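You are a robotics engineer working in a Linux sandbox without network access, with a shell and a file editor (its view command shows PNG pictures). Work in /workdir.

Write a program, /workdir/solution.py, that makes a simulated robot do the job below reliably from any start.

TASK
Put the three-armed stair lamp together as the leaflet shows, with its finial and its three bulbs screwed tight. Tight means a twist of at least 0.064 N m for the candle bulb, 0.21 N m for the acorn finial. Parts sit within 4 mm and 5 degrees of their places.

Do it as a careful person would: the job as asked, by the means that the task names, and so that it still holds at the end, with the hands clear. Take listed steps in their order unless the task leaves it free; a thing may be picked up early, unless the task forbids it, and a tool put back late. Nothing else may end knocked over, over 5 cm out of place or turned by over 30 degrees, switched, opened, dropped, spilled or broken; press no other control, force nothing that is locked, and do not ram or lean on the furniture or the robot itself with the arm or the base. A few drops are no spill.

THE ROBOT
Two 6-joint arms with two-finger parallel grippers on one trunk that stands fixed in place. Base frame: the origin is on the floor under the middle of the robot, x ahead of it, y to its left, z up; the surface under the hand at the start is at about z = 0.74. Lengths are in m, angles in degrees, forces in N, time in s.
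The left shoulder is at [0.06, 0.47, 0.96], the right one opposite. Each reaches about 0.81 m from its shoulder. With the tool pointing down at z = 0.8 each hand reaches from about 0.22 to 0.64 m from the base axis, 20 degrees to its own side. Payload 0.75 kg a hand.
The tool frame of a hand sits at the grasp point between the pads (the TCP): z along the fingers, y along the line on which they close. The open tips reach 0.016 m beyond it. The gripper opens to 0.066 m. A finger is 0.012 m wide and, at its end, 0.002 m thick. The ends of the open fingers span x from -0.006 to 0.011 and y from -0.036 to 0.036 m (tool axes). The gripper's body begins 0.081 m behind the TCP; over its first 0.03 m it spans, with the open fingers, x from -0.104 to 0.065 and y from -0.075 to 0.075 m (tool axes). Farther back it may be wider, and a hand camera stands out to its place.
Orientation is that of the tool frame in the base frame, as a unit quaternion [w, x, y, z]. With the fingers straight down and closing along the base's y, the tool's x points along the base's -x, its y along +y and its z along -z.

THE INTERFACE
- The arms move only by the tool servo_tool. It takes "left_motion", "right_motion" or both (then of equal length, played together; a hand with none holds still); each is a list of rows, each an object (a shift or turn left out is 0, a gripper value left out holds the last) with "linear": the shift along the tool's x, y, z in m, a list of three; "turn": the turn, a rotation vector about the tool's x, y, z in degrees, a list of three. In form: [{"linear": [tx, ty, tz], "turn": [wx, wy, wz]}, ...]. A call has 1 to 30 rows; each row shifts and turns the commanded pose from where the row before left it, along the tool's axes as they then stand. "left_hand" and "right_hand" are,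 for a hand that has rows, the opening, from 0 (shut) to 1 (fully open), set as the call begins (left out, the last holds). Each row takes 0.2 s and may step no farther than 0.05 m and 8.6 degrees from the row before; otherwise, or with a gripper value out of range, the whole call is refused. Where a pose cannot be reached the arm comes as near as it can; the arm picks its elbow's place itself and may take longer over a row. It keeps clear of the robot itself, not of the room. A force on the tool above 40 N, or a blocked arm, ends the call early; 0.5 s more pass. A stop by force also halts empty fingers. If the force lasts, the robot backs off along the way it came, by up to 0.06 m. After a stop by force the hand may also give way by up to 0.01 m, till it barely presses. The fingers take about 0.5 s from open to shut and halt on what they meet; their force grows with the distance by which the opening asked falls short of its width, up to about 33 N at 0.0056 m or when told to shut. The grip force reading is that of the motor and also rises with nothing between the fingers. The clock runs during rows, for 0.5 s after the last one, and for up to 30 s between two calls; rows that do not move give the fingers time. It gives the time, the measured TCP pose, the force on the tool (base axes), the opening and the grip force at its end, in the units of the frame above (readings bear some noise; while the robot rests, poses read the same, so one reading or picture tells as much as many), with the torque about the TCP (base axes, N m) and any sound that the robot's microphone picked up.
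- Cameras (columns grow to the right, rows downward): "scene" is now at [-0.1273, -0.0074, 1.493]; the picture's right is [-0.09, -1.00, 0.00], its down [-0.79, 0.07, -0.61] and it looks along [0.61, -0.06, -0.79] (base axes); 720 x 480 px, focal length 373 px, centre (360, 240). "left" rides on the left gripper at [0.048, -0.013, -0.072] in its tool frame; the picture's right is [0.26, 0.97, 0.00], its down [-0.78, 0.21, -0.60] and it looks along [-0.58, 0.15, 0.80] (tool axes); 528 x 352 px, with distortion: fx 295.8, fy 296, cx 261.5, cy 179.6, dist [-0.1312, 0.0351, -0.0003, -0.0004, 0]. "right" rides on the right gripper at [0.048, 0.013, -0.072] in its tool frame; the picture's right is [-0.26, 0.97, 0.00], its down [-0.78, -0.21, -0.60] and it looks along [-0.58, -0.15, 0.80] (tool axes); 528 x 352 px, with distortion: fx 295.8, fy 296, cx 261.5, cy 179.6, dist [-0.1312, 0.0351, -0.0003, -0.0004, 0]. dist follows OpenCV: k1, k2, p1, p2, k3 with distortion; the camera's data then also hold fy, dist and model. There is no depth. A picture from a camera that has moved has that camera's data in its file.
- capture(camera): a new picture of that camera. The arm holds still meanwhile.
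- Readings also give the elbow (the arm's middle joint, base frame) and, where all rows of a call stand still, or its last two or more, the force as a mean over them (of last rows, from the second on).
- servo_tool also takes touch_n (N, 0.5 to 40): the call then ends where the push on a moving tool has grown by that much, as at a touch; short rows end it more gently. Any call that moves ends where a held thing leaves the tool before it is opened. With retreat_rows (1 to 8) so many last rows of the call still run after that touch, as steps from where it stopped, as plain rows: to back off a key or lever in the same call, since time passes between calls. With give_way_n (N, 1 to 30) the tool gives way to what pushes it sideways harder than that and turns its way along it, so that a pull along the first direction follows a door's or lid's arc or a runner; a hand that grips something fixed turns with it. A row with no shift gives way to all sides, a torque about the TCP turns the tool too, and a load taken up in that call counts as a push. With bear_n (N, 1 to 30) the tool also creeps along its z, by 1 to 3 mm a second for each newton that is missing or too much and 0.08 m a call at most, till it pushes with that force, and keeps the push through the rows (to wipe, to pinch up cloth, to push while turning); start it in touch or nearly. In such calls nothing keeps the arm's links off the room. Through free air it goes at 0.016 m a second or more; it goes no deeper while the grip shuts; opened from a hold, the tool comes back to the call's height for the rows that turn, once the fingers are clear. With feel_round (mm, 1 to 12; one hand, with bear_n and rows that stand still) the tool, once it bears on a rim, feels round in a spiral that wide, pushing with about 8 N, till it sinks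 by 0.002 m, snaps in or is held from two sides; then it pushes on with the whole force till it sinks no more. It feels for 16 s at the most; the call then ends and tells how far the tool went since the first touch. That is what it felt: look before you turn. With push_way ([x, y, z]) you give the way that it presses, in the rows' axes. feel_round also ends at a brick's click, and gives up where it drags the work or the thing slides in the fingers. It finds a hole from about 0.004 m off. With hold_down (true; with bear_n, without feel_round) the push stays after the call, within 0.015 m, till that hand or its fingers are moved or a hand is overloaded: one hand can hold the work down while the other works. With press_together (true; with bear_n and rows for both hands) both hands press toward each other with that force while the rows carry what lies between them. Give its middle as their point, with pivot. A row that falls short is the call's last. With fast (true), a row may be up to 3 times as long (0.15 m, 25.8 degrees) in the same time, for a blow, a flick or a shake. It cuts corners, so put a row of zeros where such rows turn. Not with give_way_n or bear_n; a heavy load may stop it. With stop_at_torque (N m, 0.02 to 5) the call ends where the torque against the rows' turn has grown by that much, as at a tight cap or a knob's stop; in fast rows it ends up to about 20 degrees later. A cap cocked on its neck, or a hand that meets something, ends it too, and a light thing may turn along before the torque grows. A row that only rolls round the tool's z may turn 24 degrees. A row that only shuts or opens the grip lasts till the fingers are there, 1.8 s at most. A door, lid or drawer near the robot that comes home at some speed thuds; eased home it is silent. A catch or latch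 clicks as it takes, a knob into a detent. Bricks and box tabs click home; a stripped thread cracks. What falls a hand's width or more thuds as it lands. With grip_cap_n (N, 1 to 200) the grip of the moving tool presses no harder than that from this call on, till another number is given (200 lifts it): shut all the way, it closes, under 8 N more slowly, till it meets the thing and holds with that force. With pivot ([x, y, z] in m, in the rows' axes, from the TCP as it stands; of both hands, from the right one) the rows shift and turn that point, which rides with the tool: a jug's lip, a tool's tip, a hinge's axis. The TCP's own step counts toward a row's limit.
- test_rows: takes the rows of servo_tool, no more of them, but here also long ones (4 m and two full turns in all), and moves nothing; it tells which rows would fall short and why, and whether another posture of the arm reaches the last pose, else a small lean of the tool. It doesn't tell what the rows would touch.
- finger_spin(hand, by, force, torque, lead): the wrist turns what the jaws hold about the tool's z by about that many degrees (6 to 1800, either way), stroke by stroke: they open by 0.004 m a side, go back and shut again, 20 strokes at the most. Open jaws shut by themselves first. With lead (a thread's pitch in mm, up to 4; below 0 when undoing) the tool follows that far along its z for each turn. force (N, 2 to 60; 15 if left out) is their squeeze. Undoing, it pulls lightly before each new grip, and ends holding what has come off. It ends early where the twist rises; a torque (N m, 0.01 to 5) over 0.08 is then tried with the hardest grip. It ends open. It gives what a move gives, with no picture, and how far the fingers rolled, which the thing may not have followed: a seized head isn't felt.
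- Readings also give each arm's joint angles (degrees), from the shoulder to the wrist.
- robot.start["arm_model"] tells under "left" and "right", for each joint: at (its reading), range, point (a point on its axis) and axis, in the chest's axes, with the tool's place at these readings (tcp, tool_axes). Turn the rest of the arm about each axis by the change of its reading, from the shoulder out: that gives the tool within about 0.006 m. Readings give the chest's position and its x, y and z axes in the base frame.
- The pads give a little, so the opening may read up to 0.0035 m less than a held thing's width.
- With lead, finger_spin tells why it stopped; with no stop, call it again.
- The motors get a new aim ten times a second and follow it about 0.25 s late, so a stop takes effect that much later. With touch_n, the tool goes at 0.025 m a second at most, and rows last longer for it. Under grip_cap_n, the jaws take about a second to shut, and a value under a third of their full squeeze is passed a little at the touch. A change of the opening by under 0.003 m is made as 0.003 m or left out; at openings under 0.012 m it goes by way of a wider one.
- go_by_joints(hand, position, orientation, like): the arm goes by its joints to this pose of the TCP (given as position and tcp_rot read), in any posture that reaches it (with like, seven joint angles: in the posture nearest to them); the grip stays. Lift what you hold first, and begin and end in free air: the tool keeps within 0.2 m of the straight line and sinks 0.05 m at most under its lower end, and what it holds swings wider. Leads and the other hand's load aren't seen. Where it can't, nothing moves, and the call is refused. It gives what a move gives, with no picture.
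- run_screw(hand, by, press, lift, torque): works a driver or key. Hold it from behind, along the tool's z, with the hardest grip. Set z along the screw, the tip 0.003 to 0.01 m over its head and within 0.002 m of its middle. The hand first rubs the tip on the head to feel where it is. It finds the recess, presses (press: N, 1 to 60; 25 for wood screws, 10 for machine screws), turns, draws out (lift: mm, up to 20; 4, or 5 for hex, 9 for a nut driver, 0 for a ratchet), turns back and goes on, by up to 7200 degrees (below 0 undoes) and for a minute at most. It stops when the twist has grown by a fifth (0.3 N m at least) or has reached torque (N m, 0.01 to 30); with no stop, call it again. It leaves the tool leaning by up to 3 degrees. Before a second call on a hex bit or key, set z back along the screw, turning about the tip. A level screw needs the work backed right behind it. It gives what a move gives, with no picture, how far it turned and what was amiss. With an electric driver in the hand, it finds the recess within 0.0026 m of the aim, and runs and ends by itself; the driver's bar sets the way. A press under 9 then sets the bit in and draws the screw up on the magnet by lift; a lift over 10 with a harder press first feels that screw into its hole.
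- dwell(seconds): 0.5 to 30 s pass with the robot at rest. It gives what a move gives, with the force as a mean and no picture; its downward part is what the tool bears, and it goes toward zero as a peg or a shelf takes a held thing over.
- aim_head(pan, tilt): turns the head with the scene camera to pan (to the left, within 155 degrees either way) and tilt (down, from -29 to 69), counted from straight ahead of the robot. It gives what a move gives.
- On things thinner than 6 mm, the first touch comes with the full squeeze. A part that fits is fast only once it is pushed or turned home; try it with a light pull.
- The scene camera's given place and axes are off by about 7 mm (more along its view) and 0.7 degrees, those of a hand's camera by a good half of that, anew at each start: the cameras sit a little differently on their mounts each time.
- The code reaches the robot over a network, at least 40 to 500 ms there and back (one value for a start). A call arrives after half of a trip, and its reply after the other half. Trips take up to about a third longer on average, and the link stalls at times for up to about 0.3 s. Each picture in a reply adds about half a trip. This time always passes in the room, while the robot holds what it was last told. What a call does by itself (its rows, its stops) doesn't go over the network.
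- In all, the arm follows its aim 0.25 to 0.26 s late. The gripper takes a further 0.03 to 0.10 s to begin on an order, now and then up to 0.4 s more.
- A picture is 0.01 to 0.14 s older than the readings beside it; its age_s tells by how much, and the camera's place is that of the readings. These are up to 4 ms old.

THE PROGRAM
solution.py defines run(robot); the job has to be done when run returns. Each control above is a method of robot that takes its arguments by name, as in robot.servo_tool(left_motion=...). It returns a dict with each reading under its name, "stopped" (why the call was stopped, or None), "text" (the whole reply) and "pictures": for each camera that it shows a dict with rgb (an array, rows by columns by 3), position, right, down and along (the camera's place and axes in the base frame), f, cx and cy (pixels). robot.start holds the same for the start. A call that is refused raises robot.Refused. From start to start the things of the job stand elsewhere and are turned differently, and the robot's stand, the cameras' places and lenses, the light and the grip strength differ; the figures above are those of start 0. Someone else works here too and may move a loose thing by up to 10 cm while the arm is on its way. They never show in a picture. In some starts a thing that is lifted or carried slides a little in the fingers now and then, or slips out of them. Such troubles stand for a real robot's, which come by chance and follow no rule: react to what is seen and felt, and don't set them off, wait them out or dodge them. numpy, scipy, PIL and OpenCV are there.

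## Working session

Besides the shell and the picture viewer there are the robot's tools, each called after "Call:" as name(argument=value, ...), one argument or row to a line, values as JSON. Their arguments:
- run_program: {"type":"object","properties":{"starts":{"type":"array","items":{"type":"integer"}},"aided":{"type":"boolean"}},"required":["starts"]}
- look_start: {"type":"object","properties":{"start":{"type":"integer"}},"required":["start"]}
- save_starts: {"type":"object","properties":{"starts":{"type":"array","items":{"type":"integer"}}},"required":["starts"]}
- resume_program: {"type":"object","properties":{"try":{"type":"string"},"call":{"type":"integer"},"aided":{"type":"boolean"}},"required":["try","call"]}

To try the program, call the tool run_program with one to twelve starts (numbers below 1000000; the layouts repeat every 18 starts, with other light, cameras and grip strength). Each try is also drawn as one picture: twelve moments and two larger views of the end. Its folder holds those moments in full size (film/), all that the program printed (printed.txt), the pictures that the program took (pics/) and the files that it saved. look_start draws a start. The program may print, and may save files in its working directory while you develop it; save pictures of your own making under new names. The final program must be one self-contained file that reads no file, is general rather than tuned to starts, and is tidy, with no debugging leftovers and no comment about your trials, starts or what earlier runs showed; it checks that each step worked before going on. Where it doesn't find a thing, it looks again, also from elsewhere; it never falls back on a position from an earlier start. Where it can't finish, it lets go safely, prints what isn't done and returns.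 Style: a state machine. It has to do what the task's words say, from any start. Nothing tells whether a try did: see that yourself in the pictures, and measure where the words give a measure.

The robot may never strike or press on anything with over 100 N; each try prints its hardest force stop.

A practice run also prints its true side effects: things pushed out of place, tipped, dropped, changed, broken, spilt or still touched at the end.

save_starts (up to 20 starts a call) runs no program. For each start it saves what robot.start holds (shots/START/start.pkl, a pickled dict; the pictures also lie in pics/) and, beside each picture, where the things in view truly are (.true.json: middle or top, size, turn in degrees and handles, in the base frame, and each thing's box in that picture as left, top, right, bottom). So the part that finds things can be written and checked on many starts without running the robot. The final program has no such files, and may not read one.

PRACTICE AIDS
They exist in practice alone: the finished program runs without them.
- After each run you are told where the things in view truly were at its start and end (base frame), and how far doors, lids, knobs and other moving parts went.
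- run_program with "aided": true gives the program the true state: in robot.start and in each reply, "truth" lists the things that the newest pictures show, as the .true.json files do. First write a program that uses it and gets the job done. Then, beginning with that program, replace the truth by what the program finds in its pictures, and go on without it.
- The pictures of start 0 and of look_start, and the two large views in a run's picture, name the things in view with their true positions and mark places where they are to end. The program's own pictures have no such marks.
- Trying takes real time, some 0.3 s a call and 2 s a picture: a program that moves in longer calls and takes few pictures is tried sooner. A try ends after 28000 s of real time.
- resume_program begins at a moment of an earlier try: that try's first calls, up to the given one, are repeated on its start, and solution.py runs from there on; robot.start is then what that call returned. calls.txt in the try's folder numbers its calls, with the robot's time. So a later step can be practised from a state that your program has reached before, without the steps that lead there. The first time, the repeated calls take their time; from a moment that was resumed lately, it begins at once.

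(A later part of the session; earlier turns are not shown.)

```bash
cd /workdir && python3 dev/lg.py 010_start1 76 125 -c -f | grep -v -E "fit (bulb|shade|cover|column|finial|leaf|arm hold|arm#[89])" | cut -c1-200; python3 dev/ov.py 010_start1 "range(86,103)" 2 1.5
```

```text
76 > capture left
76   fit arm#7 s0.68 n368 [ 0.  -0.1 -0.1 -0.1  0.   0.3] sig [0.3 0.3 0.2 0.2 0.3 0.3]
76 in hand [ 1.45 -0.35 -0.14  0.25 -0.43  0.44] sag [ 0.    1.63  0.58  0.27  0.06 -0.2 ] 
76 put arm yaw 180.0 [ 49.31  14.39 112.71   2.95  50.5   -5.1 ]
77 > go_by_joints left rows0 {} t89 p[425.2 285.9 876. ] F[ 3.3 -1.4 -2. ] M[-0.04 -0.02  0.06] w20.5 g31 
78 > go_by_joints left rows0 {} t91 p[301.3 175.9 904.3] F[ 2.5 -2.8 -2. ] M[-0.04  0.    0.04] w20.5 g31 
79 > capture left
79   fit foot#3 s0.76 n143 [ 0.1  0.1  0.5  0.8 -0.6 -0.5] sig [0.2 0.2 0.2 0.6 0.5 0.7]
79   fit arm#7 s0.68 n364 [ 0.5 -0.3 -0.   0.1  0.1  0.1] sig [0.2 0.2 0.2 0.2 0.2 0.3]
80 > servo_tool left rows2 {} t92 p[301.3 176.4 890. ] F[0.  0.2 0.2] M[0.05 0.02 0.01] w20.5 g31 
81 > capture left
81   fit foot#3 s0.79 n168 [-0.1 -0.1  0.3  0.4 -0.3 -0.4] sig [0.2 0.1 0.2 0.4 0.4 0.5]
81   fit arm#7 s0.67 n367 [ 0.3 -0.3  0.2  0.2  0.1  0.1] sig [0.2 0.2 0.1 0.2 0.2 0.2]
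82 > servo_tool left rows4 {} t94 p[300.6 176.1 878.4] F[ 1.   0.  -0.2] M[ 0.05  0.04 -0.04] w20.5 g30 
83 > servo_tool left rows3 {} t95 p[301.1 175.6 878. ] F[-1.3  2.  -0.2] M[-0.03 -0.02  0.03] w20.5 g31 
84 > servo_tool left rows3 {} t96 p[301.  175.4 878.1] F[-1.9  1.8 -0.5] M[-0.01 -0.02  0.  ] w20.5 g31 
85 > servo_tool left rows3 {} t98 p[301.9 174.6 879.4] F[-1.8  2.4 -0.6] M[0.01 0.02 0.01] w20.5 g31 
86 > capture left
86   fit foot#3 s0.85 n190 [-0.2 -0.   0.1  0.1  0.1  0.1] sig [0.1 0.1 0.2 0.4 0.3 0.4]
86   fit arm#7 s0.67 n361 [ 0.1 -0.3  0.1  0.3  0.   0. ] sig [0.2 0.2 0.1 0.1 0.1 0.2]
87 > servo_tool left rows3 {} t99 p[302.1 174.4 879.5] F[ 0.9 -0.1 -1.8] M[ 0.04  0.05 -0.03] w20.5 g31 
88 > servo_tool left rows3 {} t101 p[302.2 174.4 879.4] F[-0.3 -0.9 -0.4] M[ 0.07  0.02 -0.03] w20.5 g31 
89 > servo_tool left rows3 {} t102 p[301.6 175.  878.8] F[ 0.1 -1.5 -1.4] M[-0.04 -0.02 -0.02] w20.5 g30 
89 aligned [ 0.05  0.1  23.82] 1.0 calls 7
90 > servo_tool left rows7 {} t104 p[302.  174.9 871.7] F[-0.8 -0.2  1.1] M[0.   0.02 0.  ] w20.5 g31 
90 probed [-1.08 -0.06 17.99] depth 20.8 [-0.8, -0.2, 1.1]
91 > capture left
91   fit foot#3 s0.83 n198 [-0.1  0.   0.2  0.2 -0.  -0.2] sig [0.1 0.1 0.2 0.4 0.3 0.4]
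91   fit arm#7 s0.65 n381 [-2.  -1.8 -0.3  0.4 -0.7  1.8] sig [0.1 0.2 0.1 0.1 0.1 0.2]
91 seen [-2.45 -0.08 21.36]
92 > servo_tool left rows4 {} t106 p[299.  176.4 883.8] F[ 0.2  0.3 -3.9] M[-0.01 -0.02  0.01] w20.5 g31 
93 > capture left
93   fit foot#3 s0.86 n180 [-0.3 -0.   0.2 -0.1 -0.1  0.4] sig [0.1 0.1 0.2 0.4 0.3 0.4]
93   fit arm#7 s0.64 n391 [-0.6 -0.6  0.2  0.2 -0.1  0.7] sig [0.3 0.3 0.2 0.3 0.3 0.4]
94 > servo_tool left rows3 {} t108 p[302.7 174.5 880.5] F[-2.   1.3 -0.1] M[0.   0.08 0.05] w20.5 g31 
95 > servo_tool left rows3 {} t109 p[301.7 174.  877. ] F[ 1.   0.2 -0.3] M[0.04 0.07 0.  ] w20.5 g31 
96 > servo_tool left rows3 {} t110 p[300.8 175.6 876.5] F[ 1.1 -2.9 -0.2] M[-0.01  0.01  0.08] w20.5 g31 
97 > servo_tool left rows3 {} t111 p[300.8 175.9 876.4] F[-1.4  1.3 -1. ] M[-0.02 -0.04  0.02] w20.5 g31 
98 > servo_tool left rows3 {} t112 p[301.2 176.  876.2] F[-2.7  2.  -1.5] M[0.   0.   0.07] w20.5 g31 
99 > servo_tool left rows3 {} t114 p[301.4 175.6 876.4] F[-0.6  2.6 -0.6] M[ 0.01  0.01 -0.01] w20.5 g31 
100 > capture left
100   fit foot#3 s0.88 n189 [-0.2 -0.1  0.  -0.2  0.2 -0. ] sig [0.1 0.1 0.2 0.3 0.3 0.4]
100   fit arm#7 s0.65 n388 [-0.4 -0.2 -0.   0.  -0.1  0.4] sig [0.2 0.3 0.2 0.2 0.2 0.3]
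100 aligned [ 0.04 -0.36 23.74] 0.57 calls 6
101 > servo_tool left rows6 {} t116 p[303.2 173.4 870.3] F[0.8 0.3 1.2] M[-0.02 -0.02  0.04] w20.5 g32 
101 probed [-3.58 -0.43 18.92] depth 20.8 [0.8, 0.3, 1.2]
102 > capture left
102   fit foot#3 s0.86 n192 [-0.1 -0.   0.1  0.1  0.  -0.3] sig [0.1 0.1 0.2 0.3 0.3 0.3]
102   fit arm#7 s0.65 n397 [-1.7 -1.1 -0.   0.2 -0.5  1.4] sig [0.2 0.2 0.1 0.2 0.2 0.2]
102 seen [-4.51 -0.61 21.44]
103 > servo_tool left rows5 {} t118 p[300.5 174.9 883.3] F[-0.5  0.3 -3.4] M[ 0.    0.01 -0.04] w20.5 g31 
104 > capture left
104   fit foot#3 s0.88 n166 [-0.2 -0.1  0.   0.  -0.  -0. ] sig [0.1 0.1 0.2 0.3 0.3 0.4]
104   fit arm#7 s0.63 n402 [-0.4 -0.4 -0.1  0.1 -0.1  0.4] sig [0.3 0.3 0.2 0.3 0.3 0.4]
105 > servo_tool left rows2 {} t120 p[301.9 173.5 880.8] F[-1.6  2.3 -1. ] M[ 0.02  0.08 -0.01] w20.5 g31 
106 > servo_tool left rows3 {} t121 p[303.2 173.7 877.2] F[ 0.9 -1.5  0.1] M[0.07 0.03 0.02] w20.5 g31 
107 > servo_tool left rows3 {} t122 p[301.8 175.4 876.1] F[ 1.  -1.3 -1. ] M[ 0.    0.   -0.01] w20.5 g31 
108 > servo_tool left rows3 {} t123 p[300.8 174.7 876. ] F[ 1.  -0.7 -0.1] M[0.1 0.  0. ] w20.5 g31 
109 > servo_tool left rows3 {} t124 p[300.8 175.  875.2] F[ 0.3 -0.8 -1.2] M[0.04 0.04 0.03] w20.5 g31 
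110 > servo_tool left rows3 {} t126 p[300.9 176.  875.1] F[-0.9  1.4 -0.4] M[-0.04  0.02  0.09] w20.5 g32 
111 > servo_tool left rows3 {} t127 p[300.5 175.6 875.2] F[-1.3  1.7 -0.3] M[-0.02  0.02 -0.01] w20.5 g31 
112 > capture left
112   fit foot#3 s0.92 n172 [-0.2 -0.   0.3 -0.2  0.2  0.1] sig [0.1 0.1 0.2 0.3 0.2 0.4]
112   fit arm#7 s0.65 n400 [-0.2 -0.4 -0.1  0.1 -0.1  0.2] sig [0.2 0.3 0.2 0.2 0.2 0.3]
113 > servo_tool left rows3 {} t129 p[301.  176.1 875.3] F[-1.7  2.7 -1.3] M[ 0.   -0.03  0.09] w20.5 g31 
114 > servo_tool left rows3 {} t130 p[301.  175.2 876.2] F[-1.7  1.9 -1.2] M[-0.03 -0.01 -0.04] w20.5 g31 
114 aligned [ 0.27  0.22 24.1 ] 0.53 calls 9
115 > servo_tool left rows7 {} t132 p[303.8 172.4 869.5] F[-0.1  0.1  1.8] M[ 0.01  0.01 -0.01] w20.5 g31 
115 probed [-4.28 -0.59 18.47] depth 20.8 [-0.1, 0.1, 1.8]
116 > capture left
116   fit foot#3 s0.85 n202 [-0.2 -0.1 -0.   0.1  0.1 -0.2] sig [0.1 0.1 0.1 0.3 0.2 0.3]
116   fit arm#7 s0.69 n417 [-2.1 -1.2 -0.2  0.3 -0.7  1.5] sig [0.2 0.2 0.1 0.2 0.2 0.2]
116 seen [-5.24 -0.49 21.5 ]
117 > servo_tool left rows5 {} t134 p[300.6 174.1 883.3] F[-0.3  0.4 -1.9] M[-0.03  0.01 -0.06] w20.5 g31 
118 > capture left
118   fit foot#3 s0.94 n145 [-0.1  0.  -0.  -0.1  0.2  0.2] sig [0.1 0.1 0.1 0.3 0.2 0.4]
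118   fit arm#7 s0.69 n416 [-0.5 -0.3  0.1  0.1 -0.1  0.4] sig [0.3 0.3 0.2 0.3 0.3 0.4]
119 > servo_tool left rows3 {} t136 p[301.3 172.5 880.6] F[-2.2  1.4 -0.9] M[0.05 0.01 0.07] w20.5 g31 
120 > servo_tool left rows4 {} t137 p[302.2 173.6 876.4] F[ 0.3 -1.1 -0.4] M[ 0.06 -0.01  0.02] w20.5 g31 
121 > servo_tool left rows3 {} t138 p[300.4 174.5 875.2] F[ 0.8 -1.2 -1.1] M[ 0.   -0.07 -0.04] w20.5 g31 
122 > capture left
122   fit foot#3 s0.93 n157 [-0.2  0.   0.1 -0.2  0.2  0.3] sig [0.1 0.1 0.1 0.3 0.2 0.4]
122   fit arm#7 s0.68 n422 [-0.2 -0.4 -0.2  0.1 -0.2  0.1] sig [0.2 0.2 0.2 0.2 0.2 0.3]
122 aligned [ 0.05 -0.05 23.64] 0.75 calls 3
123 > servo_tool left rows6 {} t141 p[300.1 176.3 866.2] F[-0.9  1.8  1.3] M[ 0.01 -0.02  0.02] w20.5 g31 
123 probed [ 1.69 -0.25 14.89] depth 20.8 [-0.9, 1.8, 1.3]
124 > capture left
124   fit foot#3 s0.81 n171 [-0.1  0.   0.2 -0.1  0.1  0.1] sig [0.1 0.1 0.1 0.3 0.2 0.3]
124   fit arm#7 s0.72 n436 [-3.2 -2.4 -0.1  0.7 -1.   2.2] sig [0.2 0.2 0.1 0.2 0.2 0.2]
124 seen [-0.26 -0.5  20.  ]
125 > servo_tool left rows5 {} t143 p[299.9 175.5 881.9] F[-2.3  3.1 -0.5] M[-0.05  0.01 -0.04] w20.5 g31 
['86 left', '91 left', '93 left', '100 left', '102 left']
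```

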